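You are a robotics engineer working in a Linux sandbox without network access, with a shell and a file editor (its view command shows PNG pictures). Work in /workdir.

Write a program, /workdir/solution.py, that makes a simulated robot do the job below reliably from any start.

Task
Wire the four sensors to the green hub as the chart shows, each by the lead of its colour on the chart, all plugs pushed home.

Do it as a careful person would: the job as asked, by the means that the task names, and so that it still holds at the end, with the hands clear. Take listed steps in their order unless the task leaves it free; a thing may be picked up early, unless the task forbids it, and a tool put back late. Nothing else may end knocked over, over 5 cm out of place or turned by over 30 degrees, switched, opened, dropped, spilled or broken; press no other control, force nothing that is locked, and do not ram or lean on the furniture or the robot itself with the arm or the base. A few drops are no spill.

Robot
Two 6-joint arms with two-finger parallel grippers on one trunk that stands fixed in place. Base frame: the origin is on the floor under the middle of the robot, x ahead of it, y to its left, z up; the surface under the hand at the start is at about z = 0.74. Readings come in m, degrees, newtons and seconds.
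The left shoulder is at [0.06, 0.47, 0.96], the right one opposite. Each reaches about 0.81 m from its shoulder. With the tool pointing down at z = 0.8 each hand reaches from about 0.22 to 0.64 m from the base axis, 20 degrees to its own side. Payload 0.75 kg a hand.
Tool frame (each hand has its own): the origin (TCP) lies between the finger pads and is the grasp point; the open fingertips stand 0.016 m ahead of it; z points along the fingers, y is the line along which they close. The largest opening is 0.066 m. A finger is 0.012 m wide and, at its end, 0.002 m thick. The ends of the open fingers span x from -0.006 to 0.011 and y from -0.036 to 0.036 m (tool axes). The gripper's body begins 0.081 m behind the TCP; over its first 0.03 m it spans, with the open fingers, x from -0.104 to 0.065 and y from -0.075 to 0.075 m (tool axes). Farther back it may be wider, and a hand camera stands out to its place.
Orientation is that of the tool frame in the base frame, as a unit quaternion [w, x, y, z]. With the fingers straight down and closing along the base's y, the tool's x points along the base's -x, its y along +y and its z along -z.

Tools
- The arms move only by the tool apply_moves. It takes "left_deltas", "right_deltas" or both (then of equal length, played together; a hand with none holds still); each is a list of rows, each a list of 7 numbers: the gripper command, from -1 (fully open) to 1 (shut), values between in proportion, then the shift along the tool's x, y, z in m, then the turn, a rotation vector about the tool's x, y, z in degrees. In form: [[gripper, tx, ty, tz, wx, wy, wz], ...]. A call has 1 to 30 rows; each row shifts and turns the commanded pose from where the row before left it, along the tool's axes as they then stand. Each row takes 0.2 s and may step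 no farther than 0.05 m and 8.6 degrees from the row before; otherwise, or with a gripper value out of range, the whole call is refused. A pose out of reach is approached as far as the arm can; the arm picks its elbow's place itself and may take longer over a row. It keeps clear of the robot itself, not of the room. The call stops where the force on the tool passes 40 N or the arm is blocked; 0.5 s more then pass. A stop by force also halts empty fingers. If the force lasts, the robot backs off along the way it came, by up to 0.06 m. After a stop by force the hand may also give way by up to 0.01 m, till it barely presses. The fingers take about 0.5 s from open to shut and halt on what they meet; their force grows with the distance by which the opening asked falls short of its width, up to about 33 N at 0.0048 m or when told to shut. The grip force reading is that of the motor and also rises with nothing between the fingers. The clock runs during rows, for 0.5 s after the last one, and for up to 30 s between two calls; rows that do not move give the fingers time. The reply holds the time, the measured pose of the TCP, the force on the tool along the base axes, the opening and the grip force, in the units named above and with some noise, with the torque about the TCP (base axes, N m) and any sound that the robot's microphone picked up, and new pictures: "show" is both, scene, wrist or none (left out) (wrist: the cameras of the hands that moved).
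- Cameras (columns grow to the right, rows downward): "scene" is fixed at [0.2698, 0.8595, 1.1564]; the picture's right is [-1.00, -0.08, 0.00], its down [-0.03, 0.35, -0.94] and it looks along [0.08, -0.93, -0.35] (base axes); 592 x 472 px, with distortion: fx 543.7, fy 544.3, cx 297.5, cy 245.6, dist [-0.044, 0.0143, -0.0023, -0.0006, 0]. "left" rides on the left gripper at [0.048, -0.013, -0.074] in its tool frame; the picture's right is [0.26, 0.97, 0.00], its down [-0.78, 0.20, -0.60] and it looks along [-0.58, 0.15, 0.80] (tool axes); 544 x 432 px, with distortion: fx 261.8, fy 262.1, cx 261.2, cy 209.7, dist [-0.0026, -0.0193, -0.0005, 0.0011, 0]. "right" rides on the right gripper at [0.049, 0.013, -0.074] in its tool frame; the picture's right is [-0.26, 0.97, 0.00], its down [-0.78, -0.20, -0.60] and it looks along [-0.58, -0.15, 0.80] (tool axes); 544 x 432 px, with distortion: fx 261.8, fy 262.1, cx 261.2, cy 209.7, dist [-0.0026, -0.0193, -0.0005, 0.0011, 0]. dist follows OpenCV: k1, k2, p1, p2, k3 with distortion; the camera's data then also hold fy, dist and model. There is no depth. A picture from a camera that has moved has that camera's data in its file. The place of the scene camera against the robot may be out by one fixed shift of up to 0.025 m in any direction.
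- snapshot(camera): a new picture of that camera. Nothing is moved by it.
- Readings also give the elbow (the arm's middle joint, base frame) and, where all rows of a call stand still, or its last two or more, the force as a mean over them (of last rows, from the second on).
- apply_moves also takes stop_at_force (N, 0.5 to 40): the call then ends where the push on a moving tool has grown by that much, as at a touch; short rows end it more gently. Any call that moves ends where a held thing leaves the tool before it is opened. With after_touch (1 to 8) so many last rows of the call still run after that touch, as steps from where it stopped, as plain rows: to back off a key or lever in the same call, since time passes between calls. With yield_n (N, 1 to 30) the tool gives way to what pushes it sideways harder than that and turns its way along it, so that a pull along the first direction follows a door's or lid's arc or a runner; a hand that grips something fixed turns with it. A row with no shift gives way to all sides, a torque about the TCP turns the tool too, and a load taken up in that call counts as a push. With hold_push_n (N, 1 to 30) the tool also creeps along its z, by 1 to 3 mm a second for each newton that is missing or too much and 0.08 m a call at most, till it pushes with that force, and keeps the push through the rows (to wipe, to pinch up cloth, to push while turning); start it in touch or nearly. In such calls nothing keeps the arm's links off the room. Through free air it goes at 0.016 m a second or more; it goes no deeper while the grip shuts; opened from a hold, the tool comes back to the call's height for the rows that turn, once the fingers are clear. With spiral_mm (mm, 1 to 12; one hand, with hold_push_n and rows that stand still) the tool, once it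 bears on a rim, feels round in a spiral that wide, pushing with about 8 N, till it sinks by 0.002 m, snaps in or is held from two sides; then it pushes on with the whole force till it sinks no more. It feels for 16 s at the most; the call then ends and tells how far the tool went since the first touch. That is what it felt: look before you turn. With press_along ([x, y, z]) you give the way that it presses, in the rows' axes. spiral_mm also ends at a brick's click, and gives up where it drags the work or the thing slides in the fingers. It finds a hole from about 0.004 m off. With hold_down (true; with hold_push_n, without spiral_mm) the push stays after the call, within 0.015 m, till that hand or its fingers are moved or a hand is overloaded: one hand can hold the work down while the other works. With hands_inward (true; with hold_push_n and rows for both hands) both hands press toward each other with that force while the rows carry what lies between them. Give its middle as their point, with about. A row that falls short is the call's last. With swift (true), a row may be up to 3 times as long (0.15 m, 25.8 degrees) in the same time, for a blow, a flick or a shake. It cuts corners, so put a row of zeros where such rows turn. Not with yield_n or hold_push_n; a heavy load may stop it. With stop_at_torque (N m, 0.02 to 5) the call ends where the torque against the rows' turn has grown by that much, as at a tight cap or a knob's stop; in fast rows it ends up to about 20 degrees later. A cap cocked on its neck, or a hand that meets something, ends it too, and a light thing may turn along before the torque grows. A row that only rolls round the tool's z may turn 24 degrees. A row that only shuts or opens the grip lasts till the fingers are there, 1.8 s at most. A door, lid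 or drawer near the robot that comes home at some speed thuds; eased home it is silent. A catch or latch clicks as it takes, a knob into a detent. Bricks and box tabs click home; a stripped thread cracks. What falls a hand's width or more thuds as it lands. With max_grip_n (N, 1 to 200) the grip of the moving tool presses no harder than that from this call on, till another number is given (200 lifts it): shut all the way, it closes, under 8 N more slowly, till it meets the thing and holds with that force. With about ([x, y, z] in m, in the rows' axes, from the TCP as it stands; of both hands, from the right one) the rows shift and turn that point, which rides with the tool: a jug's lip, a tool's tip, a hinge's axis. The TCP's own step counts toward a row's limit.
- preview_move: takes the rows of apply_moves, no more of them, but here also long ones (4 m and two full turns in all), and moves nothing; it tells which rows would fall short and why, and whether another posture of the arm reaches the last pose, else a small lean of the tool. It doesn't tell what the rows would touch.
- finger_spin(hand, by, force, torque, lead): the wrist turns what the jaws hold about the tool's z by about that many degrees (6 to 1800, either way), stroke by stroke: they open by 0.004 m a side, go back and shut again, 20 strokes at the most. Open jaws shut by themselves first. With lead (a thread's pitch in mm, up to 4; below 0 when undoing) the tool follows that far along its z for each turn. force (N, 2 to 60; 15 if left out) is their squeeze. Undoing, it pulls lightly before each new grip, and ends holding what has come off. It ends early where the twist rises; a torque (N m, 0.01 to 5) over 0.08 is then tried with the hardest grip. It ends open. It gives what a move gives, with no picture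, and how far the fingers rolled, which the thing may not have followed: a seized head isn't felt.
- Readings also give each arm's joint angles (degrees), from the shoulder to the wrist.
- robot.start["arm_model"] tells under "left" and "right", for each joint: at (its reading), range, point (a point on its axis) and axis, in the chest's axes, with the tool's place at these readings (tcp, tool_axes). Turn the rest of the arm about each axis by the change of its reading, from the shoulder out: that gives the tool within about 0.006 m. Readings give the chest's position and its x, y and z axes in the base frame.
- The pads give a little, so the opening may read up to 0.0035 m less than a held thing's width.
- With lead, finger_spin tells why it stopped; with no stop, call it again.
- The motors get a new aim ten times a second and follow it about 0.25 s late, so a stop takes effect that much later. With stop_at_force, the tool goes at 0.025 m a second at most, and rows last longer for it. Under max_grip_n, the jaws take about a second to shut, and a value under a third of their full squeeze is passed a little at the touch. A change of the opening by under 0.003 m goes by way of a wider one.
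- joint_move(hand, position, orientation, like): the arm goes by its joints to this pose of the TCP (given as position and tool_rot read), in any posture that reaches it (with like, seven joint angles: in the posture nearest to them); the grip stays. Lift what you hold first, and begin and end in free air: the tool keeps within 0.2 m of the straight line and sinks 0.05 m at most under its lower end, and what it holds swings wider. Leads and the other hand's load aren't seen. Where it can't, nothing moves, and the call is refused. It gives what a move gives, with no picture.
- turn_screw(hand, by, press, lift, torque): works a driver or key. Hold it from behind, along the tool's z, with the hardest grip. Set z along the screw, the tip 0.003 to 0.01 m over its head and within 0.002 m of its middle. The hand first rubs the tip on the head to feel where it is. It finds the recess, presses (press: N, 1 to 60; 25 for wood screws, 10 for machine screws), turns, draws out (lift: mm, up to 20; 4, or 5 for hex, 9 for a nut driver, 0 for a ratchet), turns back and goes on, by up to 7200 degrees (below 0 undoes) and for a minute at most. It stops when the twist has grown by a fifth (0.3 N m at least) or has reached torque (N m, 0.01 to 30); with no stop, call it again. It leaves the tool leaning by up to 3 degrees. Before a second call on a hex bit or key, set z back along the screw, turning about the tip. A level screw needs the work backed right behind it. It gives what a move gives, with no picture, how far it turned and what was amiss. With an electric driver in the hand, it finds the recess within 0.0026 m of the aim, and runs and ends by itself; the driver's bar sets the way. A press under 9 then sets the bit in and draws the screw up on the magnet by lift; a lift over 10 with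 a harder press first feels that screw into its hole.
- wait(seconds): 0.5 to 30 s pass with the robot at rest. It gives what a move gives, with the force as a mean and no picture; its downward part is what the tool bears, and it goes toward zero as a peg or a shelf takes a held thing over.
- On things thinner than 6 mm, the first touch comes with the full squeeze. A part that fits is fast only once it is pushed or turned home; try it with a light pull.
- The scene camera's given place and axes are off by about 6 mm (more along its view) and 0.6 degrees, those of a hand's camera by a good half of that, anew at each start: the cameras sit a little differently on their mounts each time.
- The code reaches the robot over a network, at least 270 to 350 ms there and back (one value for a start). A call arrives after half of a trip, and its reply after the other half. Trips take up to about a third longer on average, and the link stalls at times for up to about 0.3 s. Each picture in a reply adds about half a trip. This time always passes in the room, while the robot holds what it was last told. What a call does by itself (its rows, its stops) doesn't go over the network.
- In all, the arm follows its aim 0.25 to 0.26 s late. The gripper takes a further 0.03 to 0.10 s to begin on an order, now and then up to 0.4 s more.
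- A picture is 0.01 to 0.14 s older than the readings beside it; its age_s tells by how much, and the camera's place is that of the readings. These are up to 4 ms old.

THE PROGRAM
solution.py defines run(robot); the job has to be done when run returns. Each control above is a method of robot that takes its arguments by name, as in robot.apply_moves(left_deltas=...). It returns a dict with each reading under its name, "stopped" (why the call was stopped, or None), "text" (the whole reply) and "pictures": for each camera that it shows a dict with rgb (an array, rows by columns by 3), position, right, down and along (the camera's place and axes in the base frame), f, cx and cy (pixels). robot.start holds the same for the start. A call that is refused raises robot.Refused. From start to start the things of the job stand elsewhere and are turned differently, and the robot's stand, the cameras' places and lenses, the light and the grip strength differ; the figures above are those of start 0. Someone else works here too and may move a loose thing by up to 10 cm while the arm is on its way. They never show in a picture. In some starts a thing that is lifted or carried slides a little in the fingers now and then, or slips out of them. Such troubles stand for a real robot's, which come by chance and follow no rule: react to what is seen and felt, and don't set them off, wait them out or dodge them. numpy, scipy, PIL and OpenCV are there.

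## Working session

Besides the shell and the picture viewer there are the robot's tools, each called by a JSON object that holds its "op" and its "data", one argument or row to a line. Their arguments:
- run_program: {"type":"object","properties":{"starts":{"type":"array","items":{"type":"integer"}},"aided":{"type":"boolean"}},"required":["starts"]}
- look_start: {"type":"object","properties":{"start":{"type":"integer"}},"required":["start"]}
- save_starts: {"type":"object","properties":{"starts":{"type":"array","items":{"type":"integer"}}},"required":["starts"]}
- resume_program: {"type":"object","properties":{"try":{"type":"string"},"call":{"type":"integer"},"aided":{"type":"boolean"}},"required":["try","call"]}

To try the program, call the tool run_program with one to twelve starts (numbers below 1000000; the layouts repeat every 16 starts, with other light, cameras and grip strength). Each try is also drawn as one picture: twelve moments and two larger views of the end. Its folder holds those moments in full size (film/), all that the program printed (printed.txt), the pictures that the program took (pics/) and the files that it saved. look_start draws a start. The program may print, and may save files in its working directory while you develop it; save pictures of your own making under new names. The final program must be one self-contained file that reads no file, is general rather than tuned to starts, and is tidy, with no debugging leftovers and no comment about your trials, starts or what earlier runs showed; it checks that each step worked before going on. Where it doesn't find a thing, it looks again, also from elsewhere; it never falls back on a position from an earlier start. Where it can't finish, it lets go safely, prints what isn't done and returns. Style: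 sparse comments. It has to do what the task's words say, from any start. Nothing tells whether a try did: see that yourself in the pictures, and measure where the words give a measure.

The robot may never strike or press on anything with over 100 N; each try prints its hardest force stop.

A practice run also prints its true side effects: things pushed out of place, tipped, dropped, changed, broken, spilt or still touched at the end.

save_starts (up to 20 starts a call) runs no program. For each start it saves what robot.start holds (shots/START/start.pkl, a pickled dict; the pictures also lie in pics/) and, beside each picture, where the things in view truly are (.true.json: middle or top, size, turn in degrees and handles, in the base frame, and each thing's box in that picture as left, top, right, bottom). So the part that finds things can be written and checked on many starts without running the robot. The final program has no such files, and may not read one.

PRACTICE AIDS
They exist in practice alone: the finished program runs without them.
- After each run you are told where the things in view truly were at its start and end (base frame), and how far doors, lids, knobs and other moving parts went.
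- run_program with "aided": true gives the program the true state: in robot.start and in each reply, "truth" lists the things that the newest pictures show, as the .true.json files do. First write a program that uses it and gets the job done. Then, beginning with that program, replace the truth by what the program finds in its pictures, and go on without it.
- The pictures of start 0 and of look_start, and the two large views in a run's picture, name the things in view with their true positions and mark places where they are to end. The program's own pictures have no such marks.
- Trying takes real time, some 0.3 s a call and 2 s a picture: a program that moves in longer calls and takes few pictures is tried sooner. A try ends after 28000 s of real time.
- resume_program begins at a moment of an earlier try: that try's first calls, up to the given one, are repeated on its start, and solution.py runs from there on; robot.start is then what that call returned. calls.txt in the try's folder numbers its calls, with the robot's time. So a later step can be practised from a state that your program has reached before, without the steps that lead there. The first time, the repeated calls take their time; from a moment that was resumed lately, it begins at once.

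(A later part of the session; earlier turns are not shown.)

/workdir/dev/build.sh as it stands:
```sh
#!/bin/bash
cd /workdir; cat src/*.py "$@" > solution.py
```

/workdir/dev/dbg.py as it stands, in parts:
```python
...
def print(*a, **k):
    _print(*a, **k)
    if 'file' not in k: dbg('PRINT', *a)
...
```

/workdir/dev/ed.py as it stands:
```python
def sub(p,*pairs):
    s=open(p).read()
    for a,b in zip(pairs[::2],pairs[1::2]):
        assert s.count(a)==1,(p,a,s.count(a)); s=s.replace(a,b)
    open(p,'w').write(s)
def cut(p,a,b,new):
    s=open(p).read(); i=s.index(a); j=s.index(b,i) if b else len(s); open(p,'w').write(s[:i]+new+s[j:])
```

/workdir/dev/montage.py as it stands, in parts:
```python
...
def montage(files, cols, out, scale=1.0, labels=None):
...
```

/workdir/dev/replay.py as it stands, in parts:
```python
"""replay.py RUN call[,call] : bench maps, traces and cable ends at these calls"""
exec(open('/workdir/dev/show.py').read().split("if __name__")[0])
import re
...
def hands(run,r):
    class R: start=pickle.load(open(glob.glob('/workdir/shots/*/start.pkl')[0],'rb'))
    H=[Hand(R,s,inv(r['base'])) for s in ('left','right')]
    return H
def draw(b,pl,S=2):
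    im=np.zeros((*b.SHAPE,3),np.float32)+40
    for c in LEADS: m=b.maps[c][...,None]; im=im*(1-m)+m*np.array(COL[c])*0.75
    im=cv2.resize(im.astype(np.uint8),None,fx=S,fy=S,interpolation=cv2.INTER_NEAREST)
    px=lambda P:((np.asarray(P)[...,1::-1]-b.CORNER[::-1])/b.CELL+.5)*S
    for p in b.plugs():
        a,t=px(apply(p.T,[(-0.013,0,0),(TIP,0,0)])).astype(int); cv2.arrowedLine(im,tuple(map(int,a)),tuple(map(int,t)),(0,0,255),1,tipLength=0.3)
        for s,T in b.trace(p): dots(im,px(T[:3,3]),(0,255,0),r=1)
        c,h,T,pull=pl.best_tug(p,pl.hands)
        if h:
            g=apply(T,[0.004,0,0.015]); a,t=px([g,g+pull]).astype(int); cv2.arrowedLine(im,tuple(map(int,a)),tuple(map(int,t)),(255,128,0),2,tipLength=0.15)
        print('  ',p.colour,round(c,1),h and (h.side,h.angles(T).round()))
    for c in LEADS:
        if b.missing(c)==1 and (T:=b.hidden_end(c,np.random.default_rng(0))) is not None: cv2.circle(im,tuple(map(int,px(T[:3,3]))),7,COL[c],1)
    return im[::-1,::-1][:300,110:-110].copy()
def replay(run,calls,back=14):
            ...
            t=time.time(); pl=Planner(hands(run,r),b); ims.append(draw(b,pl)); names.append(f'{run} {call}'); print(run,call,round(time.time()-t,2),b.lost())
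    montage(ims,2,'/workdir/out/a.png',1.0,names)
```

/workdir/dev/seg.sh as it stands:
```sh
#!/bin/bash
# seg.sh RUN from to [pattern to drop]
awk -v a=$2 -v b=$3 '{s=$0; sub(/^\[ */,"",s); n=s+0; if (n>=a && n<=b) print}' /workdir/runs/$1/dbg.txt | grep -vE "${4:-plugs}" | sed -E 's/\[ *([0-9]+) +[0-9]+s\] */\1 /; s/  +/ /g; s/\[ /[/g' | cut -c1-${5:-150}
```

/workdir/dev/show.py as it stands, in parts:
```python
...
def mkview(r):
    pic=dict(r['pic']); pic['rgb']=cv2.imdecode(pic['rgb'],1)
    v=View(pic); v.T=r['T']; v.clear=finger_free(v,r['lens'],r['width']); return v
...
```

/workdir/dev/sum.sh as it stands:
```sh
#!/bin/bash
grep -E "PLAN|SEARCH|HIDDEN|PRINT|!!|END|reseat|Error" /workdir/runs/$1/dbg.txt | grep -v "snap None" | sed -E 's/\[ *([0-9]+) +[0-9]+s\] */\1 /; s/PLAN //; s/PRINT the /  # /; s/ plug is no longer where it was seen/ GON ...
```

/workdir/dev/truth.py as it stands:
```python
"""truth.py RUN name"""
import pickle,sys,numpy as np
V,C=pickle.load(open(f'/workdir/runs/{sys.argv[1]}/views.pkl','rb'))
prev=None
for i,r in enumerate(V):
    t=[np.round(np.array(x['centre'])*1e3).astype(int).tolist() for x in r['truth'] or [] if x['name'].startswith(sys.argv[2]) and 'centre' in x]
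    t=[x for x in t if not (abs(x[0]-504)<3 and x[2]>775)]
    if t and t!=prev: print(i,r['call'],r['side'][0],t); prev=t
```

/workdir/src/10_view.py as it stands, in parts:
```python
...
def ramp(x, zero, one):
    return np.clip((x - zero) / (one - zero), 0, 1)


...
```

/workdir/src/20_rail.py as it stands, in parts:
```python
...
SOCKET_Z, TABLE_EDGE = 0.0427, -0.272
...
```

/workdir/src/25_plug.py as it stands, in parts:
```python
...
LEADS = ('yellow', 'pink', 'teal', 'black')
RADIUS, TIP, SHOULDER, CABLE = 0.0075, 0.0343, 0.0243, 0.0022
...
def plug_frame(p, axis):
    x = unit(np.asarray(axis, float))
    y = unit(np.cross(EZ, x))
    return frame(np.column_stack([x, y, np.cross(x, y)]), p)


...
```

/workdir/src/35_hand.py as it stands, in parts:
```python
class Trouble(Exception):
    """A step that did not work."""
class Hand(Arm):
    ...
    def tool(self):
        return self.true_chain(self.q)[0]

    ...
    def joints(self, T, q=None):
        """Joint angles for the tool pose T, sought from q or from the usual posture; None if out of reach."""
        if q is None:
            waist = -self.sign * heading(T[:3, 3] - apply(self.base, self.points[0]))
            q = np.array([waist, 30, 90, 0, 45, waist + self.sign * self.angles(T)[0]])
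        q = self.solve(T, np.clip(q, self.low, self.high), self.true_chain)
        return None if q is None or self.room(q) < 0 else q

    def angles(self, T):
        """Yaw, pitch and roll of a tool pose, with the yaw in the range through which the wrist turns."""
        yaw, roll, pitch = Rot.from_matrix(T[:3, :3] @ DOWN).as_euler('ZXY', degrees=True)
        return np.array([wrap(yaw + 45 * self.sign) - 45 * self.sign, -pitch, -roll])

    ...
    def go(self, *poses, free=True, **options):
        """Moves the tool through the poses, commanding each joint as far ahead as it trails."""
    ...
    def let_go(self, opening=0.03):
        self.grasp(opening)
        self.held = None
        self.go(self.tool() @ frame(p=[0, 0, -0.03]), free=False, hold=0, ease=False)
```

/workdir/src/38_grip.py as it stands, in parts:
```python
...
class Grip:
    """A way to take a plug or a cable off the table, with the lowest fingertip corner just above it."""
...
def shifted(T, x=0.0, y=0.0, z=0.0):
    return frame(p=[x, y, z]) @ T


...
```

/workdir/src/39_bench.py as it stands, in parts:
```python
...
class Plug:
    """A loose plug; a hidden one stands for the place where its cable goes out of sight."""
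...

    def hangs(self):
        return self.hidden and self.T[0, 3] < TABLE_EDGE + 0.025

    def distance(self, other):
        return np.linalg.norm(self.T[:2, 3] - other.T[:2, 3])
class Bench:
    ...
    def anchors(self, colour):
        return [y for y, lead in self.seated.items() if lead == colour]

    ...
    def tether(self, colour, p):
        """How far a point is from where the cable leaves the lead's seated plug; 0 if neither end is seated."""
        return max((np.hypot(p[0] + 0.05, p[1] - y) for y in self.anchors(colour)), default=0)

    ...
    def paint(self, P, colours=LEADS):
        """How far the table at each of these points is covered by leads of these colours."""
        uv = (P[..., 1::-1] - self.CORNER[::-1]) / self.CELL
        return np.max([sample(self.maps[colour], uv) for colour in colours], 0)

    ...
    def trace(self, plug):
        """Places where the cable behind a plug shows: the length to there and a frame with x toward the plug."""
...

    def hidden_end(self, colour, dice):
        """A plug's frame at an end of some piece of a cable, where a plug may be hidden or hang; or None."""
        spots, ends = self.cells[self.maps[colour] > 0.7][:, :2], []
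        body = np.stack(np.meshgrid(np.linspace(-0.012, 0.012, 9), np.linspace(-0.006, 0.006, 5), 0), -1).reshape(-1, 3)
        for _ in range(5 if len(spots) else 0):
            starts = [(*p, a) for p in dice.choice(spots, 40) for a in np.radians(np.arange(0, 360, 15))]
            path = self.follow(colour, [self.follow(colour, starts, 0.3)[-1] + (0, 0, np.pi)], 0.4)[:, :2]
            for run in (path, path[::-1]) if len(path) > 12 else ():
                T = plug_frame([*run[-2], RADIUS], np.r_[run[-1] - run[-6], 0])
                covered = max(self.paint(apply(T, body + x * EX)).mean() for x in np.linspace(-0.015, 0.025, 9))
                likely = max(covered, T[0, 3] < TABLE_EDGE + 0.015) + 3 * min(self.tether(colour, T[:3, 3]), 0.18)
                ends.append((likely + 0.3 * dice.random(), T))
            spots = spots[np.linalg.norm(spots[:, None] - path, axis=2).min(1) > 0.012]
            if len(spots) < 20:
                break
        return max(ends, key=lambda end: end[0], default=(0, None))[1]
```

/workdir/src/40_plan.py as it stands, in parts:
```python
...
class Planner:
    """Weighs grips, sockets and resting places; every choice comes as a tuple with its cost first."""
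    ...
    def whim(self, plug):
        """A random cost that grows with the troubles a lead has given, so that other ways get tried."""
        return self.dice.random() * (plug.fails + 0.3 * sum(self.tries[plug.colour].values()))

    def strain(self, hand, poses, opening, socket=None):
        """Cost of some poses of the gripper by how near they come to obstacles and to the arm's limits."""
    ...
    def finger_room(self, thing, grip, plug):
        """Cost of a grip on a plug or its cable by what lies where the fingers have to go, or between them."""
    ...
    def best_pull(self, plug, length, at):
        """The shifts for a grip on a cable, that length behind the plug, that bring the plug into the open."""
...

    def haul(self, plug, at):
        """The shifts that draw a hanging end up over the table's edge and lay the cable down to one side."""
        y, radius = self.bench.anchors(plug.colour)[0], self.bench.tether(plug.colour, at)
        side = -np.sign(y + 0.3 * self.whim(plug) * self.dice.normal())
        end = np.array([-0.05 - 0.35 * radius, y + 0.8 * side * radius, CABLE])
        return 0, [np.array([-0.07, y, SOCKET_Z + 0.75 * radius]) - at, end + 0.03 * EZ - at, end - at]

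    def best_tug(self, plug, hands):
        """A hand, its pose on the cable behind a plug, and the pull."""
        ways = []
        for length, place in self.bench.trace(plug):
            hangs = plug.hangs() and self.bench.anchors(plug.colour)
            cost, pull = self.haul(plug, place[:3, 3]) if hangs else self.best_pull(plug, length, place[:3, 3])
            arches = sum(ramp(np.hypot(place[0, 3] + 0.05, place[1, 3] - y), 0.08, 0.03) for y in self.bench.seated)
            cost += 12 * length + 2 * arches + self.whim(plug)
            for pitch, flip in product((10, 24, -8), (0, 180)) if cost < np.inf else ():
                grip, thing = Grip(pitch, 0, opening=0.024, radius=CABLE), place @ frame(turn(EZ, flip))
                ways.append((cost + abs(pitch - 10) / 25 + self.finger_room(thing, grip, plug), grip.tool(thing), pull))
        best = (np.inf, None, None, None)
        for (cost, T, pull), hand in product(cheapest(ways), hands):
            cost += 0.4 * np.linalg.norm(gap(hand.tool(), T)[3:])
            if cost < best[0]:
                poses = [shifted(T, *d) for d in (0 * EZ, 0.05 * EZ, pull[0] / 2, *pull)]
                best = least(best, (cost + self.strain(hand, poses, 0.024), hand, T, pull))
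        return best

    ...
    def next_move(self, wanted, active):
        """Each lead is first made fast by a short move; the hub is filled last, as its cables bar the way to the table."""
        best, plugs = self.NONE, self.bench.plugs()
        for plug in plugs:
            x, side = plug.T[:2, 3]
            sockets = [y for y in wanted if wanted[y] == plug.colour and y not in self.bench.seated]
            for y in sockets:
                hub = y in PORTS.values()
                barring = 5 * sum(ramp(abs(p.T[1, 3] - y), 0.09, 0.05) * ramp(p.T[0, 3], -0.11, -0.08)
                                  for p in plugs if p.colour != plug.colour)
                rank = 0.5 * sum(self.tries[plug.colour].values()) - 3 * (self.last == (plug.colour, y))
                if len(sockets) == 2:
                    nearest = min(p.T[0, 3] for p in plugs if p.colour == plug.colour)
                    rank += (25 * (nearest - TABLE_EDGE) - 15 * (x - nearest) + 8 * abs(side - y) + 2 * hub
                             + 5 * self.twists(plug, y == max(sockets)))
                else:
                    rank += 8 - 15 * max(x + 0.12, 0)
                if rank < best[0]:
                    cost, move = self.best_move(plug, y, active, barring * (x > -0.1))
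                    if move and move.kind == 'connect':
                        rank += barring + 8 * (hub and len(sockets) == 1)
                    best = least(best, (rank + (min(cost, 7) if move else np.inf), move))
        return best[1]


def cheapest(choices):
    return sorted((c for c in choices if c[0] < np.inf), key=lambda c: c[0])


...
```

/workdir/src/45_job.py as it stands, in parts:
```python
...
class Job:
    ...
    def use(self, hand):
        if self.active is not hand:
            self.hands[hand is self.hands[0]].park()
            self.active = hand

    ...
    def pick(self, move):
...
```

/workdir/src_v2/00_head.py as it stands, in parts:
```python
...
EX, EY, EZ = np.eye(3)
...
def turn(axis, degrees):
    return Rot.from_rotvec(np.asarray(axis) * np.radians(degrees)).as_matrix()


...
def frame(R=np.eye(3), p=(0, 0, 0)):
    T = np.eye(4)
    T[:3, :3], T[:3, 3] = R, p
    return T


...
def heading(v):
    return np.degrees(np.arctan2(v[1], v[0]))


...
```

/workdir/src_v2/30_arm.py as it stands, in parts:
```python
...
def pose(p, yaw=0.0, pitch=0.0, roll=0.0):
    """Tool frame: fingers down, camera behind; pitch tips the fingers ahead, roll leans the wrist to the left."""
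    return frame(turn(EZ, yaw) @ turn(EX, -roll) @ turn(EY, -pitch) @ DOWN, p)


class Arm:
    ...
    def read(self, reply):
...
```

```bash
cd /workdir && cat > /tmp/e1.py <<'E'
exec(open('/workdir/dev/ed.py').read())
sub('src/39_bench.py',
'''    def hangs(self):
        return self.hidden and self.T[0, 3] < TABLE_EDGE + 0.025

''','',
'''    def hidden_end(self, colour, dice):''',
'''    def overhang(self, colour):
        """The frame, with x outward, of the place where a cable runs over the table's edge; or None."""
        run, slopes, ys = np.meshgrid(np.linspace(-0.002, 0.02, 12), np.linspace(-1, 1, 11), self.cells[0, :, 1], indexing='ij')
        P = np.stack([TABLE_EDGE + run, ys + slopes * run, np.full(run.shape, CABLE)], -1)
        fit = sum(self.paint(P + d * EY, [colour]).mean(0) for d in (-0.001, 0, 0.001)) / 3
        i, k = np.unravel_index(fit.argmax(), fit.shape)
        return plug_frame(P[4, i, k], P[0, i, k] - P[-1, i, k]) if fit[i, k] > 0.6 else None

    def hidden_end(self, colour, dice):''')
cut('src/40_plan.py','    def haul(self','        best = (np.inf, None, None, None)','''    def haul(self, plug, at):
        """The shifts that lift a hanging end back over the table and lay its cable down to one side."""
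        y, radius = self.bench.anchors(plug.colour)[0], self.bench.tether(plug.colour, at)
        side = -np.sign(y + 0.03 * self.whim(plug) * self.dice.normal())
        return np.array([(-0.08, y, SOCKET_Z + 0.82 * radius), (-0.11, y + 0.75 * side * radius, 0.03)]) - at

    def tugs(self, plug):
        """Places to take the cable behind a plug, each with its cost and its pull."""
        brink = self.bench.overhang(plug.colour) if plug.hidden and self.bench.anchors(plug.colour) else None
        if brink is not None:
            yield 0, brink, self.haul(plug, brink[:3, 3])
        for length, place in self.bench.trace(plug):
            cost, pull = self.best_pull(plug, length, place[:3, 3])
            arches = sum(ramp(np.hypot(place[0, 3] + 0.05, place[1, 3] - y), 0.08, 0.03) for y in self.bench.seated)
            yield cost + 12 * length + 2 * arches + self.whim(plug) + 5 * (brink is not None), place, pull

    def best_tug(self, plug, hands):
        """A hand, its pose on the cable behind a plug, and the pull."""
        ways = []
        for (cost, place, pull), pitch, flip in product(cheapest(self.tugs(plug)), (10, 24, -8), (0, 180)):
            grip, thing = Grip(pitch, 0, opening=0.024, radius=CABLE), place @ frame(turn(EZ, flip))
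            ways.append((cost + abs(pitch - 10) / 25 + self.finger_room(thing, grip, plug), grip.tool(thing), pull))
''')
sub('src/40_plan.py','rank += 8 - 15 * max(x + 0.12, 0)','rank += 8 - 15 * max(x + 0.12, 0) - 20 * ramp(x - TABLE_EDGE, 0.035, 0.02)')
E
python /tmp/e1.py
sed -i 's/g+pull\]/g+pull[-1]]/; s/\[:300,110:-110\]/[:,110:-110]/' dev/replay.py
cat >> /tmp/t.py <<'E'
E
cat > /tmp/t.py <<'E'
exec(open('/workdir/dev/replay.py').read().split("if __name__")[0].replace('exec(open','exec(open',1)) if False else None
E
python - <<'E'
src=open('/workdir/dev/replay.py').read()
exec(src[:src.rindex("if __name__")])
np.set_printoptions(precision=3,suppress=True)
for call,b,r in replay('017_start37',[270,271,287,288,342,420,426]):
    T=b.overhang('pink'); pl=Planner(hands('',r),b)
    e=b.hidden_end('pink',np.random.default_rng(0))
    c,h,P,pull=pl.best_tug(Plug('pink',e,1.2,mkview(r),True),pl.hands)
    print(call,T is not None and (T[:3,3],round(heading(T[:,0]))), e[:3,3], round(c,1), h and h.side, h and P[:3,3], h and np.array(pull)+P[:3,3])
E
```

```text
270 False [-0.237  0.278  0.007] 2.7 left [-0.158  0.273  0.018] [[-0.1    0.156  0.036]
 [-0.1    0.156  0.018]]
271 (array([-0.266,  0.245,  0.002]), 169) [-0.276  0.247  0.007] 0.7 left [-0.264  0.244  0.018] [[-0.078  0.255  0.235]
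 [-0.108  0.093  0.045]]
287 (array([-0.266,  0.245,  0.002]), 169) [-0.274  0.246  0.007] 0.7 left [-0.264  0.244  0.018] [[-0.078  0.255  0.235]
 [-0.108  0.093  0.045]]
288 (array([-0.266,  0.249,  0.002]), -169) [-0.276  0.247  0.007] 2.3 left [-0.264  0.25   0.018] [[-0.078  0.255  0.235]
 [-0.108  0.093  0.045]]
342 (array([-0.266,  0.217,  0.002]), -169) [-0.276  0.214  0.007] 0.8 left [-0.26   0.218  0.016] [[-0.074  0.256  0.237]
 [-0.104  0.092  0.044]]
420 (array([-0.266,  0.196,  0.002]), -158) [-0.276  0.19   0.007] 0.9 left [-0.26   0.199  0.016] [[-0.074  0.257  0.24 ]
 [-0.104  0.089  0.044]]
426 (array([-0.266,  0.195,  0.002]), -169) [-0.276  0.191  0.007] 0.8 left [-0.264  0.196  0.018] [[-0.078  0.255  0.242]
 [-0.108  0.087  0.045]]
```

```bash
cd /workdir && cat > dev/drop.py <<'E'

# ---- fault injection: the free end of each anchored lead is once let go beyond the table's edge
_DROP = set(LEADS)
_carry = Job.carry_out
def _drop(self, move):
    c = move.plug.colour
    if c not in _DROP or not self.bench.anchors(c) or move.kind == 'tug': return _carry(self, move)
    h = move.hand; self.use(h); self.pick(move); _DROP.discard(c)
    y = self.bench.anchors(c)[0]; yaw, pitch, _ = h.angles(h.tool())
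    for yy in (y - 0.08 * np.sign(y), y, y - 0.12 * np.sign(y), y + 0.05 * np.sign(y)):
        T = pose([-0.305, yy, 0.03], h.sign * -100, 5)
        if h.joints(T) is not None: break
    h.go(shifted(h.tool(), z=0.03), shifted(T, z=0.05), T); h.let_go(); self.planner.last = None
    raise Trouble(f'(dropped {c})')
Job.carry_out = _drop
E
dev/build.sh dev/dbg.py dev/drop.py
```

```text
(no output)
```

{"op": "run_program", "data": {
  "starts": [35,37],
  "aided": true
}}

```text
start 35: the program ran to its end; ended at 1129 s after 392 calls; force stops 2, the hardest at 40 N; side effects: none; picture: runs/018_start35/film.png
truly, at the start (base frame, m): pink lead middle [0.296, 0.275, 0.743]; pink plug middle [0.268, 0.141, 0.748], turned 178.0 degrees; pink plug middle [0.317, 0.14, 0.748], turned 1.0 degrees; teal lead middle [0.361, -0.243, 0.743]; teal plug middle [0.34, -0.108, 0.748], turned 178.0 degrees; teal plug middle [0.388, -0.109, 0.748], turned 0.0 degrees; yellow lead middle [0.382, 0.14, 0.746]; yellow plug middle [0.325, 0.028, 0.748], turned -25.0 degrees; yellow plug middle [0.366, 0.002, 0.748], turned -29.0 degrees; black lead middle [0.28, -0.153, 0.743]; black plug middle [0.215, -0.033, 0.748], turned -162.0 degrees; black plug middle [0.261, -0.018, 0.748], turned -163.0 degrees; sliding gripper head middle [0.455, -0.618, 0.828], slid to 0.0 (shut 0.0, open 0.149); wiring chart middle [0.693, -0.045, 0.873], turned -81.0 degrees; trial cell middle [0.299, -0.604, 0.756], turned -90.0 degrees
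truly, at the end (base frame, m): pink lead middle [0.285, 0.078, 0.761]; pink plug middle [0.404, -0.039, 0.782], turned -92.0 degrees; pink plug middle [0.404, 0.195, 0.782], turned -95.0 degrees; teal lead middle [0.286, 0.005, 0.765]; teal plug middle [0.404, 0.096, 0.783], turned 92.0 degrees; teal plug middle [0.404, -0.123, 0.781], turned 89.0 degrees; yellow lead middle [0.382, -0.083, 0.806]; yellow plug middle [0.404, -0.214, 0.782], turned -93.0 degrees; yellow plug middle [0.404, 0.003, 0.782], turned 90.0 degrees; black lead middle [0.284, -0.199, 0.763]; black plug middle [0.403, -0.081, 0.783], turned -97.0 degrees; black plug middle [0.404, -0.315, 0.782], turned -92.0 degrees; address label middle [0.472, 0.49, 0.815], turned -90.0 degrees; trial cell middle [0.299, -0.604, 0.756], turned -90.0 degrees; sliding gripper head middle [0.455, -0.618, 0.828], slid to 0.0 (shut 0.0, open 0.149); label feeder middle [0.52, 0.49, 0.777], turned -90.0 degrees
truly, parts that move: sliding gripper head slides from 0 (shut) to 149 (open) mm: 0 at the start, 0 to 0 on the way, 0 at the end; brown mailer right inner wall turns from 90 (shut) to 0 (open) degrees: -0 at the start, -0 to -0 on the way, -0 at the end; brown mailer right wall top turns from 90 (shut) to 0 (open) degrees: -0 at the start, -0 to -0 on the way, -0 at the end
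the right hand was stopped: None
the right hand was stopped: None
the pink plug is no longer where it was seen
the black cable cannot be gripped
the left hand was stopped: stopped in row 7 (left hand): the force on the tool passed its limit at 40 N (the readings are from after the stop); the commanded pose is now the measured one
the black cable cannot be gripped
the right hand was stopped: None
All eight plugs are home.

start 37: the program ran to its end; ended at 3402 s after 932 calls; force stops 1, the hardest at 40 N; side effects: none; picture: runs/018_start37/film.png
truly, at the start (base frame, m): pink lead middle [0.257, 0.22, 0.738]; pink plug middle [0.293, 0.088, 0.747], turned -153.0 degrees; pink plug middle [0.336, 0.11, 0.747], turned -153.0 degrees; teal lead middle [0.472, -0.337, 0.743]; teal plug middle [0.416, -0.213, 0.748], turned -164.0 degrees; teal plug middle [0.462, -0.2, 0.748], turned 16.0 degrees; yellow lead middle [0.375, 0.14, 0.743]; yellow plug middle [0.411, 0.008, 0.748], turned 33.0 degrees; yellow plug middle [0.454, 0.029, 0.748], turned 26.0 degrees; black lead middle [0.275, -0.269, 0.743]; black plug middle [0.28, -0.133, 0.748], turned -12.0 degrees; black plug middle [0.327, -0.143, 0.748], turned -5.0 degrees; sliding gripper head middle [0.555, -0.618, 0.828], slid to 0.0 (shut 0.0, open 0.149); trial cell middle [0.399, -0.604, 0.756], turned -90.0 degrees; wiring chart middle [0.745, -0.107, 0.873], turned -89.0 degrees; trial cell middle [0.399, -0.646, 0.756], turned -90.0 degrees
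truly, at the end (base frame, m): pink lead middle [0.455, 0.059, 0.774]; pink plug middle [0.504, -0.038, 0.782], turned -91.0 degrees; pink plug middle [0.504, 0.194, 0.782], turned -89.0 degrees; teal lead middle [0.446, 0.003, 0.777]; teal plug middle [0.504, 0.095, 0.782], turned 90.0 degrees; teal plug middle [0.504, -0.123, 0.781], turned 84.0 degrees; yellow lead middle [0.345, -0.025, 0.752]; yellow plug middle [0.227, -0.045, 0.654], turned -155.0 degrees; yellow plug middle [0.504, 0.004, 0.781], turned 95.0 degrees; black lead middle [0.438, -0.201, 0.778]; black plug middle [0.504, -0.081, 0.782], turned -90.0 degrees; black plug middle [0.504, -0.315, 0.782], turned -94.0 degrees; trial cell middle [0.399, -0.604, 0.756], turned -90.0 degrees; trial cell middle [0.399, -0.646, 0.756], turned -90.0 degrees; sliding gripper head middle [0.555, -0.618, 0.828], slid to 0.0 (shut 0.0, open 0.149); round lot divider middle [0.399, -0.688, 0.756], turned -90.0 degrees
truly, parts that move: sliding gripper head slides from 0 (shut) to 149 (open) mm: 0 at the start, 0 to 0 on the way, 0 at the end; brown mailer right inner wall turns from 90 (shut) to 0 (open) degrees: -0 at the start, -0 to -0 on the way, -0 at the end; brown mailer right front ear turns from 90 (shut) to 0 (open) degrees: -0 at the start, -0 to -0 on the way, -0 at the end; brown mailer right wall top turns from 90 (shut) to 0 (open) degrees: -0 at the start, -0 to -0 on the way, -0 at the end; brown mailer right outer wall turns from 90 (shut) to 0 (open) degrees: -0 at the start, -0 to -0 on the way, -0 at the end
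(dropped pink)
(dropped yellow)
the fingers did not close on the black plug alone
the yellow cable cannot be gripped
(dropped black)
the yellow cable cannot be gripped
the yellow cable cannot be gripped
(dropped teal)
the teal plug is no longer where it was seen
the yellow cable is not where it was seen
the yellow cable is not where it was seen
the yellow cable is not where it was seen
the yellow cable is not where it was seen
the fingers do not hold the yellow cable alone
the fingers do not hold the yellow cable alone
the yellow cable is not where it was seen
the teal plug is no longer where it was seen
the teal plug is no longer where it was seen
the yellow cable is not where it was seen
the fingers do not hold the yellow cable alone
the yellow plug is no longer where it was seen
the yellow cable is not where it was seen
the yellow plug is no longer where it was seen
the yellow cable cannot be gripped
the yellow plug is no longer where it was seen
the yellow plug is no longer where it was seen
the yellow plug is no longer where it was seen
the fingers did not close on the yellow cable alone
the yellow cable is not where it was seen
the yellow cable is not where it was seen
the yellow cable is not where it was seen
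Not done: the yellow lead is not plugged into the orange sensor.
Not done: the pink plug in the black sensor was not seen to be home.
Not done: the teal plug in the blue sensor was not seen to be home.
Not done: the black plug in the grey sensor was not seen to be home.
Not done: the yellow plug in hub port 1 was not seen to be home.
Not done: the pink plug in hub port 2 was not seen to be home.
Not done: the teal plug in hub port 4 was not seen to be home.
Not done: the black plug in hub port 3 was not seen to be home.
```

```bash
cd /workdir; dev/sum.sh 018_start35 120; echo; dev/sum.sh 018_start37 | head -90
```

```text
14 connect l pink -104,206 h-91 f0 y255 p18 r0 a0 o28
44 SEARCH pink 0
49 connect r black -159,34 h108 f0 y-255 p26 r0 a-4 o20
79 SEARCH black 0
84 connect l yellow -51,69 h-122 f0 y63 p10 r-18 a0 o20
114 SEARCH yellow 0
115 connect r teal -81,-54 h89 f0 y155 p26 r0 a4 o28
147 SEARCH teal 0
159   # right hand was stopped: None
164 connect r yellow -133,-96 h40 f0 y-155 p18 r0 a0 o28
200   # right hand was stopped: None
205 connect r teal -102,-61 h5 f0 y-63 p18 r0 a0 o28
233   # pink GONE
234 SEARCH black 1
241 HIDDEN black [-139.8    3.5    7.5] h-37 el0
242 tug l pink -139,27 h-65 f0 y21 
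254 tug l black -140,3 h-37 f0H y-21 
255   # black cable cannot be gripped
265 !! None stopped in row 7 (left hand): the force on the tool passed its limit at 40 N (the readings are from after th
265   # left hand was stopped: stopped in row 7 (left hand): the force on the tool passed its limit at 40 N (the reading
270 connect r pink -126,57 h-49 f0 y21 p18 r0 a0 o28
299 tug l black -140,3 h-37 f0H y-21 
302   # black cable cannot be gripped
303 SEARCH black 2
318   # right hand was stopped: None
323 connect r black -94,-99 h41 f0 y-21 p10 r0 a0 o28
353 reseat
365 !! None stopped in row 1 (right hand): the force on the tool passed its limit at 40 N (the readings are from after t
373 reseat
392 PRINT All eight plugs are home.
392 END

14 connect l pink -188,176 h-63 f0 y255 p18 r0 a0 o28
44 SEARCH pink 0
58 !! thud None
59 PRINT (dropped pink)
60 SEARCH pink 1
68 HIDDEN pink False
68 connect r black -196,-93 h79 f0 y-255 p18 r0 a0 o28
95 SEARCH black 0
98 connect r teal -57,-148 h106 f0 y-63 p10 r10 a0 o20
125 SEARCH teal 0
126 connect l yellow -69,95 h-65 f0 y63 p26 r0 a0 o28
155 SEARCH yellow 0
169 PRINT (dropped yellow)
170 SEARCH yellow 1
178 HIDDEN yellow [-278.   -33.1    7.5] h-139 el0
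179 tug r yellow -278,-33 h-139 f0H y-155 
194 SEARCH yellow 0
199 SEARCH yellow 1
207 HIDDEN yellow [-270.7  -26.1    7.5] h-77 el0
208 tug r yellow -271,-26 h-77 f0H y-155 
223 SEARCH yellow 0
228 SEARCH yellow 1
236 HIDDEN yellow [-271.9   16.5    7.5] h-82 el0
247 !! None stopped in row 1 (right hand): the force on the tool passed its limit at 40 N 
247   # fingers did not close on the black plug alone
250 tug l yellow -272,16 h-82 f0H y-155 
254   # yellow cable cannot be gripped
267 !! thud None
268 PRINT (dropped black)
269 SEARCH black 1
277 HIDDEN black [-275.6  303.7    7.5] h-92 el0
278 tug r yellow -272,16 h-82 f0H y-155 
281   # yellow cable cannot be gripped
282 tug l yellow -272,16 h-82 f0H y-155 
285   # yellow cable cannot be gripped
301 PRINT (dropped teal)
302 SEARCH pink 2
310 HIDDEN pink [-273.7  262.5    7.5] h168 el0
311 SEARCH teal 1
319 tug l pink -274,263 h168 f0H y21 
334 SEARCH pink 0
335 tug r black -276,304 h-92 f0H y-21 
349 SEARCH black 0
354 connect r black -246,-262 h-150 f0 y-21 p18 r-10 a0 o28
382 connect l teal -233,86 h101 f0 y155 p18 r0 a0 o28
385   # teal GONE
386 relay l pink -101,378 h79 f0 y21 p26 r0 a0 o28
399 connect r pink -169,13 h-75 f0 y21 p26 r0 a0 o28
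428 SEARCH teal 2
435 HIDDEN teal [-277.2  -61.3    7.5] h-151 el0
439 SEARCH yellow 2
446 HIDDEN yellow [-194.6   28.8    7.5] h-125 el0
447 tug l yellow -195,29 h-125 f0H y-155 
451   # yellow cable is not where it was seen
452 tug l yellow -195,29 h-125 f0H y-155 
456   # yellow cable is not where it was seen
457 tug l yellow -195,29 h-125 f0H y-155 
461   # yellow cable is not where it was seen
462 tug r yellow -195,29 h-125 f0H y-155 
476 SEARCH yellow 0
481 SEARCH yellow 1
489 HIDDEN yellow [-270.9   -9.     7.5] h-81 el0
490 tug l yellow -271,-9 h-81 f0H y-155 
494   # yellow cable is not where it was seen
495 SEARCH yellow 2
502 HIDDEN yellow [-270.4    9.     7.5] h-168 el0
503 tug r yellow -270,9 h-168 f0H y-155 
511   # fingers do not hold the yellow cable alone
512 tug r yellow -270,9 h-168 f0H y-155 
520   # fingers do not hold the yellow cable alone
523 tug r yellow -270,9 h-168 f0H y-155 
527   # yellow cable is not where it was seen
528 tug r yellow -270,9 h-168 f0H y-155 
540 SEARCH yellow 0
545 SEARCH yellow 1
553 HIDDEN yellow [-274.4   -3.3    7.5] h-117 el0
554 connect l teal -213,62 h98 f0 y155 p10 r0 a0 o28
555   # teal GONE
556 SEARCH teal 3
564 relay r teal -220,48 h103 f0 y155 p10 r0 a0 o28
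565   # teal GONE
566 SEARCH teal 4
574 HIDDEN teal [-280.   -32.5    7.5] h-113 el0
575 tug r teal -280,-32 h-113 f0H y155 
590 SEARCH teal 0
595 tug l yellow -274,-3 h-117 f0H y-155 
610 SEARCH yellow 0
615 SEARCH yellow 1
623 HIDDEN yellow [-271.9  140.4    7.5] h75 el0
624 SEARCH teal 1
```

View /workdir/runs/018_start37/film.png

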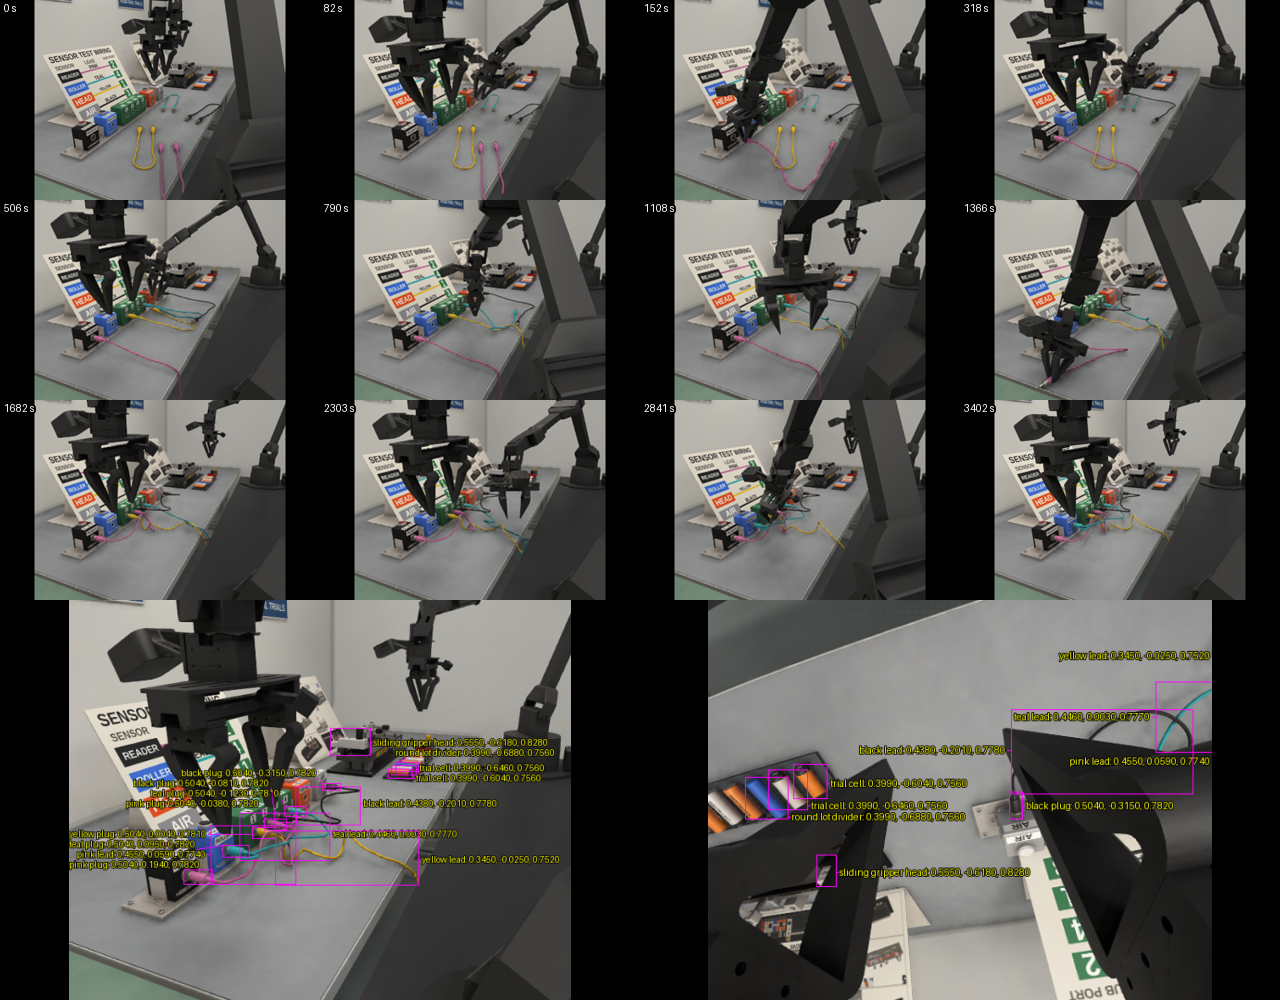

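```bash
cd /workdir && dev/seg.sh 018_start37 165 226 "plugs" 130 | grep -vE "view .* corr" | head -70; python dev/truth.py 018_start37 "yellow plug" | sed -n 1,80p | tr '\n' ';'
```

```text
165 grasp 0 w 13.7
166 go [-55. -108.8 68.2] [-28. 2. -10.] err [0.3 -1.6 -0.8] [0.2 -0. 0.5] F [14.5 9.3 -6.3] w 13.7
166 held [-0.4 -1.2 13.1] pitch 0.0 tip [-23.4 -126.8 12.7] h-29.3 el1.9
167 go [-305. -17. 30.] [100. 5. -0.] err [0.6 -2.5 2.7] [0.5 0.1 -0.3] F [1. 2.2 5.3] w 13.7
168 grasp 0.03 w 29.5
169 go [-303.5 -22.5 62.3] [99.9 4.9 0.5] err [1.7 1.2 1.6] [-0.1 0.2 0.2] F [-1.5 -1.7 -9. ] w 29.6
169 PRINT (dropped yellow)
169 recover
170 go [-301.8 -21.4 90. ] [99.7 4.7 0.4] err [2.3 1.1 2. ] [-0. -0.1 0.3] F [-1.6 -1.5 -9.2] w 49.9
170 SEARCH yellow 1
170 survey
173 go [-221.9 -308.9 241. ] [-0.3 -0. -0. ] err [0.9 7.5 4.9] [-1.4 -0.2 -0.3] F [0.2 1.2 -9.1] w 49.9
174 go [-150. 114.8 180. ] [0. 25. -0.] err [2.1 -2.7 -0.2] [-0.1 -0. -0.2] F [-6.2 11.7 -0.6] w 65.5
175 go [-90. 154.8 100. ] [0. 22. 20.] err [-3. 0. 0.4] [0.3 -0.1 0.2] F [1.7 -2.7 5.8] w 65.5
176 go [-140. 114.8 110. ] [25. 5. -0.] err [0.3 -1. 0.2] [0.2 0.4 -0.2] F [-9.5 13.9 0.5] w 65.5
177 go [-130. 214.7 110. ] [-70. 15. -0.] err [-0.4 -1.1 5. ] [-0.5 -0.8 0.1] F [8.3 -8. -4.2] w 65.5
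178 go [-160. 374.7 140. ] [-85. -0. -0.] err [-2.8 1.2 2.3] [0.3 -0.1 0.6] F [7.7 -3.7 -3.8] w 65.5
178 HIDDEN yellow [-278. -33.1 7.5] h-139 el0
179 go [-278. -33.1 100. ] [45. 5. -0.] err [3. -0.7 -5.2] [0.1 -0.4 -0.8] F [-5. 18.2 2.1] w 65.5
179 PLAN tug r yellow -278,-33 h-139 f0H y-155 
182 go [-222.8 425.9 239.9] [-0.6 -0. -0. ] err [-6.9 -2.3 2.5] [1.6 -1.5 0.1] F [5.8 -4.3 -1.4] w 65.5
182 tugpose [-214.5 11.7 17.6] [69. 10. -0.] pull [82. 57. 0.]
183 go [-214.5 11.7 92.6] [69. 10. -0.] err [-3.7 2.5 -2.9] [-0.5 0.2 -0.5] F [-7.7 -12.2 3.3] w 39.7
183 tugpose [-214.8 12. 17.6] [72.5 10. -0. ] pull [82. 57. 0.]
184 grasp 0.002 w 1.5
185 go [-215.9 8.5 38.6] [72.5 10. -0. ] err [0.6 1. 1.6] [0.1 -0. 0.2] F [-5.8 -10.4 4.2] w 1.5
186 grasp 0.028 w 27.6
187 go [-216.3 10.4 28.6] [72.5 10. -0. ] err [1. 1.2 1.5] [0.1 -0.2 -0.2] F [-2.6 -6.3 4.7] w 23.6
188 go [-215.7 12.3 17.6] [72.5 10. -0. ] err [0. -0.4 -0.2] [-0.1 -0.1 0.4] F [-4.6 -8.9 5.7] w 23.6
189 grasp 0.001 w 3.0
190 go [-215.7 12.3 29.6] [72.5 10. -0. ] err [0.4 -0.8 -0.3] [0.2 0.2 -0.5] F [0.5 2. -9. ] w 3.0
191 go [-133.6 69.4 19.6] [72.5 10. -0. ] err [-2.9 -3.3 -3. ] [-0.5 0.6 -0.1] F [-6.4 -7.6 9.4] w 3.0
192 grasp 0.02 w 20.0
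193 go [-138.3 61.8 46.5] [72.6 9.5 -0.6] err [-0.9 -2. -5.3] [0.1 0.8 -0.7] F [12.6 19.2 -6.6] w 20.0
194 go [-139.2 59.7 90. ] [73.2 8.6 -0.4] err [-0.1 -1.4 -5.6] [-0.2 0.7 0.4] F [-1.8 -0.9 -7.6] w 50.0
194 SEARCH yellow 0
194 survey
195 go [-150. 0.2 180. ] [0. 25. -0.] err [-1.1 1.7 4.1] [-0.8 -0.2 -0.7] F [3.6 6. -5.6] w 66.2
196 go [-90. -39.8 100. ] [0. 22. -20.] err [-1. -1.3 -0.1] [0.2 0.4 0.5] F [1.7 3.1 5.7] w 66.2
197 go [-140. 0.1 110. ] [-25. 5. -0.] err [0.3 0.4 -2.2] [0. -0.4 0.6] F [-11.8 -16.1 -1.9] w 66.2
198 go [-130. -99.9 110. ] [70. 15. -0.] err [0.4 0. 2.7] [0. 0. -0.1] F [9.9 10. -6.1] w 66.2
199 go [-160. -259.9 140. ] [85. -0. -0.] err [1.3 0.1 2.4] [0.7 -0.4 -0.7] F [11.2 7. -3.4] w 66.2
199 SEARCH yellow 1
199 survey
202 go [-222. -309.3 240.9] [-0.3 -0. -0. ] err [1.9 2.6 2.1] [-0.8 -0. 0.5] F [1.3 1.5 -7.7] w 66.2
203 go [-150. 114.7 180. ] [0. 25. -0.] err [-0.7 1.1 2.8] [0.7 -0.2 -0.1] F [-6. 13.8 -2.1] w 65.5
204 go [-90. 154.8 100. ] [0. 22. 20.] err [-2.2 0.1 0.6] [0.5 0.1 0.2] F [1.1 -3.9 5.3] w 65.5
205 go [-140. 114.8 110. ] [25. 5. -0.] err [2.1 -0.4 -0.1] [-0.3 -0.8 -0.7] F [-10.6 15.3 0.4] w 65.5
206 go [-130. 214.7 110. ] [-70. 15. -0.] err [-2.4 1. 3.4] [-0.1 -0.4 0. ] F [10.6 -9.3 -3.6] w 65.5
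207 go [-160. 374.7 140. ] [-85. -0. -0.] err [0.9 -0.1 2.6] [-0.3 -0.5 0.5] F [10.5 -6.5 -3.4] w 65.5
207 HIDDEN yellow [-270.7 -26.1 7.5] h-77 el0
208 go [-270.7 -26.1 100. ] [-45. 5. -0.] err [4.5 1.5 -10.3] [-1.6 0.6 -0.7] F [-7.7 24.4 -0.4] w 65.5
208 PLAN tug r yellow -271,-26 h-77 f0H y-155 
211 go [-222.7 426. 239.8] [-0.6 -0. -0. ] err [-7.2 -2.8 2. ] [2.1 -1.6 0.1] F [9.9 -5.9 1.3] w 65.5
211 tugpose [-246.1 13.5 17.6] [-9.9 10. -0. ] pull [50. 87. 0.]
212 go [-246.1 13.5 92.6] [-9.9 10. -0. ] err [-1. -4. -6.2] [0.7 -0.1 -0. ] F [-6.4 -16.2 1.9] w 40.1
212 tugpose [-244.3 10.7 17.6] [-13.6 10. 0. ] pull [56. 83. 0.]
213 grasp 0.002 w 2.2
214 go [-247.8 11.6 38.6] [-13.6 10. 0. ] err [1.5 -0.6 0.5] [0.2 0.1 -0. ] F [0. 3.9 4.7] w 2.2
215 grasp 0.028 w 27.9
216 go [-247.3 6.3 28.6] [-13.6 10. 0. ] err [0.3 -0.5 1. ] [-0.2 -0.2 0.2] F [0.3 4.8 4.8] w 24.1
217 go [-245.4 5.9 17.6] [-13.6 10. 0. ] err [0.4 0.1 0.7] [0.3 -0. -0.4] F [-5.7 -13.3 5.8] w 23.7
218 grasp 0.001 w 1.7
219 go [-245.4 5.9 29.6] [-13.6 10. 0. ] err [-2.5 0.9 -1.4] [0.3 0.5 0.3] F [6.8 14.2 -7.5] w 1.4
220 go [-189.7 88.9 19.6] [-13.6 10. 0. ] err [-1.5 -2.2 -1.6] [0.7 0.1 -0.2] F [-3.7 -8.4 10.8] w 1.3
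221 grasp 0.02 w 20.4
222 go [-196.2 87.3 48.1] [-13.5 9.8 1.1] err [-3.2 1.5 -3.8] [0.2 0.8 -0.5] F [4.6 6.7 -9. ] w 20.4
223 go [-199.4 88.8 90. ] [-13.1 9. 1.3] err [-3. 0.7 -7.5] [0.6 0.6 -0.6] F [-0.8 -2.6 -7.8] w 50.2
223 SEARCH yellow 0
223 survey
0 2 l [[411, 8, 748], [454, 29, 748]];53 136 l [[411, 8, 748], [453, 31, 796]];54 137 l [[449, -15, 748], [450, 3, 782]];55 139 l [[463, -74, 748], [470, 4, 783]];56 142 l [[478, -109, 748], [477, 3, 782]];57 146 l [[484, -170, 748], [490, 3, 782]];58 155 l [[485, -170, 748]];62 166 r [[474, -173, 794]];63 170 r [[210, -102, 617]];64 174 l [[211, -99, 609]];72 190 r [[212, -92, 610]];73 194 r [[217, -41, 617]];74 195 r [[218, -39, 616]];86 215 r [[219, -40, 615]];87 219 r [[220, -38, 620]];88 223 r [[248, 26, 663]];89 224 r [[241, -47, 575]];90 225 r [[230, -19, 575]];122 302 r [[233, -18, 573]];183 451 l [[238, -23, 569]];184 452 l [[236, -24, 564]];185 453 l [[236, -23, 564]];186 456 l [[237, -24, 564]];187 457 l [[234, -23, 564]];190 462 l [[235, -23, 564]];194 476 r [[221, -19, 605]];207 494 l [[222, -19, 599]];208 495 l [[221, -39, 592]];209 498 r [[220, -39, 592]];216 507 r [[219, -44, 590]];217 511 r [[225, -35, 594]];218 512 r [[218, -31, 595]];219 513 r [[219, -32, 595]];220 516 r [[219, -36, 591]];221 520 r [[224, -32, 593]];222 523 r [[219, -29, 594]];223 524 r [[220, -31, 593]];224 527 r [[215, -41, 595]];225 528 r [[220, -30, 593]];227 532 r [[220, -30, 592]];228 536 r [[233, -24, 598]];229 540 r [[224, -59, 632]];230 541 r [[219, -54, 608]];231 542 r [[220, -50, 608]];257 582 r [[219, -56, 610]];258 586 r [[222, -40, 602]];259 590 r [[228, 29, 634]];260 591 r [[230, 21, 633]];266 602 l [[221, 25, 633]];267 606 l [[219, 6, 629]];268 610 l [[230, 56, 627]];269 611 l [[228, 53, 626]];287 639 r [[225, 43, 618]];288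 640 r [[227, 22, 604]];289 641 r [[224, 24, 604]];290 644 r [[224, 25, 603]];291 648 r [[227, 21, 603]];292 651 r [[225, 15, 595]];294 655 r [[222, 14, 590]];295 659 r [[236, 32, 595]];296 663 r [[237, -7, 660]];309 684 r [[236, -7, 660]];310 688 r [[246, -5, 663]];311 692 r [[243, -36, 664]];325 714 l [[243, -27, 660]];326 718 l [[233, 22, 656]];334 731 l [[246, 13, 643]];335 732 l [[227, 15, 650]];336 734 l [[227, 14, 650]];349 768 r [[222, 24, 650]];350 769 r [[225, 10, 645]];351 770 r [[226, 12, 646]];361 787 l [[226, 11, 645]];362 791 l [[222, 23, 631]];384 830 l [[224, 23, 630]];385 834 l [[228, 31, 644]];386 835 l [[225, 28, 644]];387 836 l [[226, 27, 644]];416 879 r [[223, 24, 639]];417 885 r [[224, 25, 638]];
```

```bash
cd /workdir && python - <<'E'
src=open('/workdir/dev/replay.py').read()
exec(src[:src.rindex("if __name__")])
np.set_printoptions(precision=3,suppress=True)
ims=[];names=[]
for call,b,r in replay('018_start37',[179,183,208,212,503,575,595,659]):
    T=b.overhang('yellow'); pl=Planner(hands('',r),b)
    print(call,T is not None and (T[:3,3],round(heading(T[:,0]))))
    ims.append(draw(b,pl)); names.append(str(call))
    if T is None: continue
    p=Plug('yellow',T,1.2,mkview(r),True); pull=pl.haul(p,T[:3,3])
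    for h in pl.hands:
      for pitch in (10,24,-8):
        for flip in (0,180):
            g=Grip(pitch,0,opening=0.024,radius=CABLE); th=T@frame(turn(EZ,flip)); P=g.tool(th)
            s=[round(pl.strain(h,[shifted(P,*d)],0.024),1) for d in (0*EZ,0.05*EZ,pull[0]/2,*pull)]
            if pitch==10: print('   ',h.side,pitch,flip,h.angles(P).round(),round(pl.finger_room(th,g,p),1),s)
montage(ims,2,'/workdir/out/a.png',1.0,names)
E
```

```text
179 (array([-0.266, -0.024,  0.002]), -158)
   yellow 2.0 ('right', array([-29.,  10.,  -0.]))
   teal 2.4 ('right', array([-23.,  10.,   0.]))
   black 2.2 ('right', array([-81.,  10.,   0.]))
    left 10 0 [-158.   10.    0.] 4.9 [inf, np.float64(0.0), np.float64(0.0), inf, inf]
    left 10 180 [22. 10.  0.] 3.7 [np.float64(2.2), np.float64(0.8), np.float64(0.0), inf, inf]
    right 10 0 [202.  10.   0.] 4.9 [inf, 0.0, np.float64(0.0), inf, 0.0]
    right 10 180 [22. 10.  0.] 3.7 [np.float64(0.8), np.float64(0.8), 0.0, inf, 0.0]
183 (array([-0.266, -0.024,  0.002]), -158)
   yellow inf None
   teal 2.2 ('right', array([-23.,  10.,   0.]))
   black 2.1 ('right', array([-81.,  10.,   0.]))
    left 10 0 [-158.   10.    0.] 4.9 [inf, np.float64(0.0), np.float64(0.1), inf, inf]
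    left 10 180 [22. 10.  0.] 3.7 [inf, inf, np.float64(0.0), inf, inf]
    right 10 0 [202.  10.   0.] 4.9 [inf, 0.0, np.float64(0.0), inf, 0.0]
    right 10 180 [22. 10.  0.] 3.7 [inf, inf, 0.0, inf, 0.0]
208 (array([-0.266,  0.014,  0.002]), 180)
   teal 1.9 ('right', array([84., 10., -0.]))
   black 2.1 ('right', array([-81.,  10.,  -0.]))
    left 10 0 [-180.   10.   -0.] 0.1 [inf, np.float64(0.0), np.float64(0.0), inf, inf]
    left 10 180 [ 0. 10. -0.] 0.1 [0.0, np.float64(0.0), np.float64(0.0), inf, inf]
    right 10 0 [180.  10.  -0.] 0.1 [inf, 0.0, np.float64(0.0), inf, 0.0]
    right 10 180 [ 0. 10. -0.] 0.1 [0.0, 0.0, 0.0, inf, 0.0]
212 (array([-0.266,  0.013,  0.002]), 169)
   teal 1.8 ('right', array([84., 10., -0.]))
   black 2.1 ('right', array([-79.,  10.,  -0.]))
    left 10 0 [-191.   10.   -0.] 0.0 [inf, np.float64(0.0), np.float64(0.4), inf, inf]
    left 10 180 [-11.  10.   0.] 0.0 [inf, inf, np.float64(0.0), inf, inf]
    right 10 0 [169.  10.  -0.] 0.0 [inf, 0.0, np.float64(0.0), inf, 0.0]
    right 10 180 [-11.  10.   0.] 0.0 [inf, inf, 0.0, inf, 0.0]
503 (array([-0.266,  0.009,  0.002]), 169)
   teal 2.1 ('right', array([-47.,  10.,  -0.]))
    left 10 0 [-191.   10.   -0.] 3.5 [inf, np.float64(0.0), np.float64(1.3), inf, inf]
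    left 10 180 [-11.  10.   0.] 3.5 [np.float64(1.8), np.float64(1.8), np.float64(0.0), inf, inf]
    right 10 0 [169.  10.  -0.] 3.5 [inf, 0.0, np.float64(0.0), inf, 0.0]
    right 10 180 [-11.  10.   0.] 3.5 [np.float64(1.8), np.float64(1.8), 0.0, inf, 0.0]
575 (array([-0.266,  0.003,  0.002]), -169)
    left 10 0 [-169.   10.   -0.] 2.4 [inf, np.float64(0.0), np.float64(0.0), inf, inf]
    left 10 180 [11. 10. -0.] 2.4 [np.float64(0.2), np.float64(0.2), np.float64(0.0), inf, inf]
    right 10 0 [191.  10.  -0.] 2.4 [inf, 0.0, np.float64(0.0), inf, 0.0]
    right 10 180 [11. 10. -0.] 2.4 [np.float64(0.2), np.float64(0.2), 0.0, inf, 0.0]
595 False
   teal 2.1 ('right', array([79., 10., -0.]))
659 (array([-0.266,  0.07 ,  0.002]), 149)
   teal 1.5 ('right', array([79., 10., -0.]))
    left 10 0 [-211.   10.   -0.] 1.6 [inf, 0.0, np.float64(0.0), inf, inf]
    left 10 180 [-31.  10.   0.] 1.6 [inf, inf, 0.0, inf, inf]
    right 10 0 [149.  10.  -0.] 1.6 [inf, 0.0, np.float64(0.0), inf, 0.0]
    right 10 180 [-31.  10.   0.] 1.6 [inf, inf, np.float64(0.0), inf, 0.0]
```

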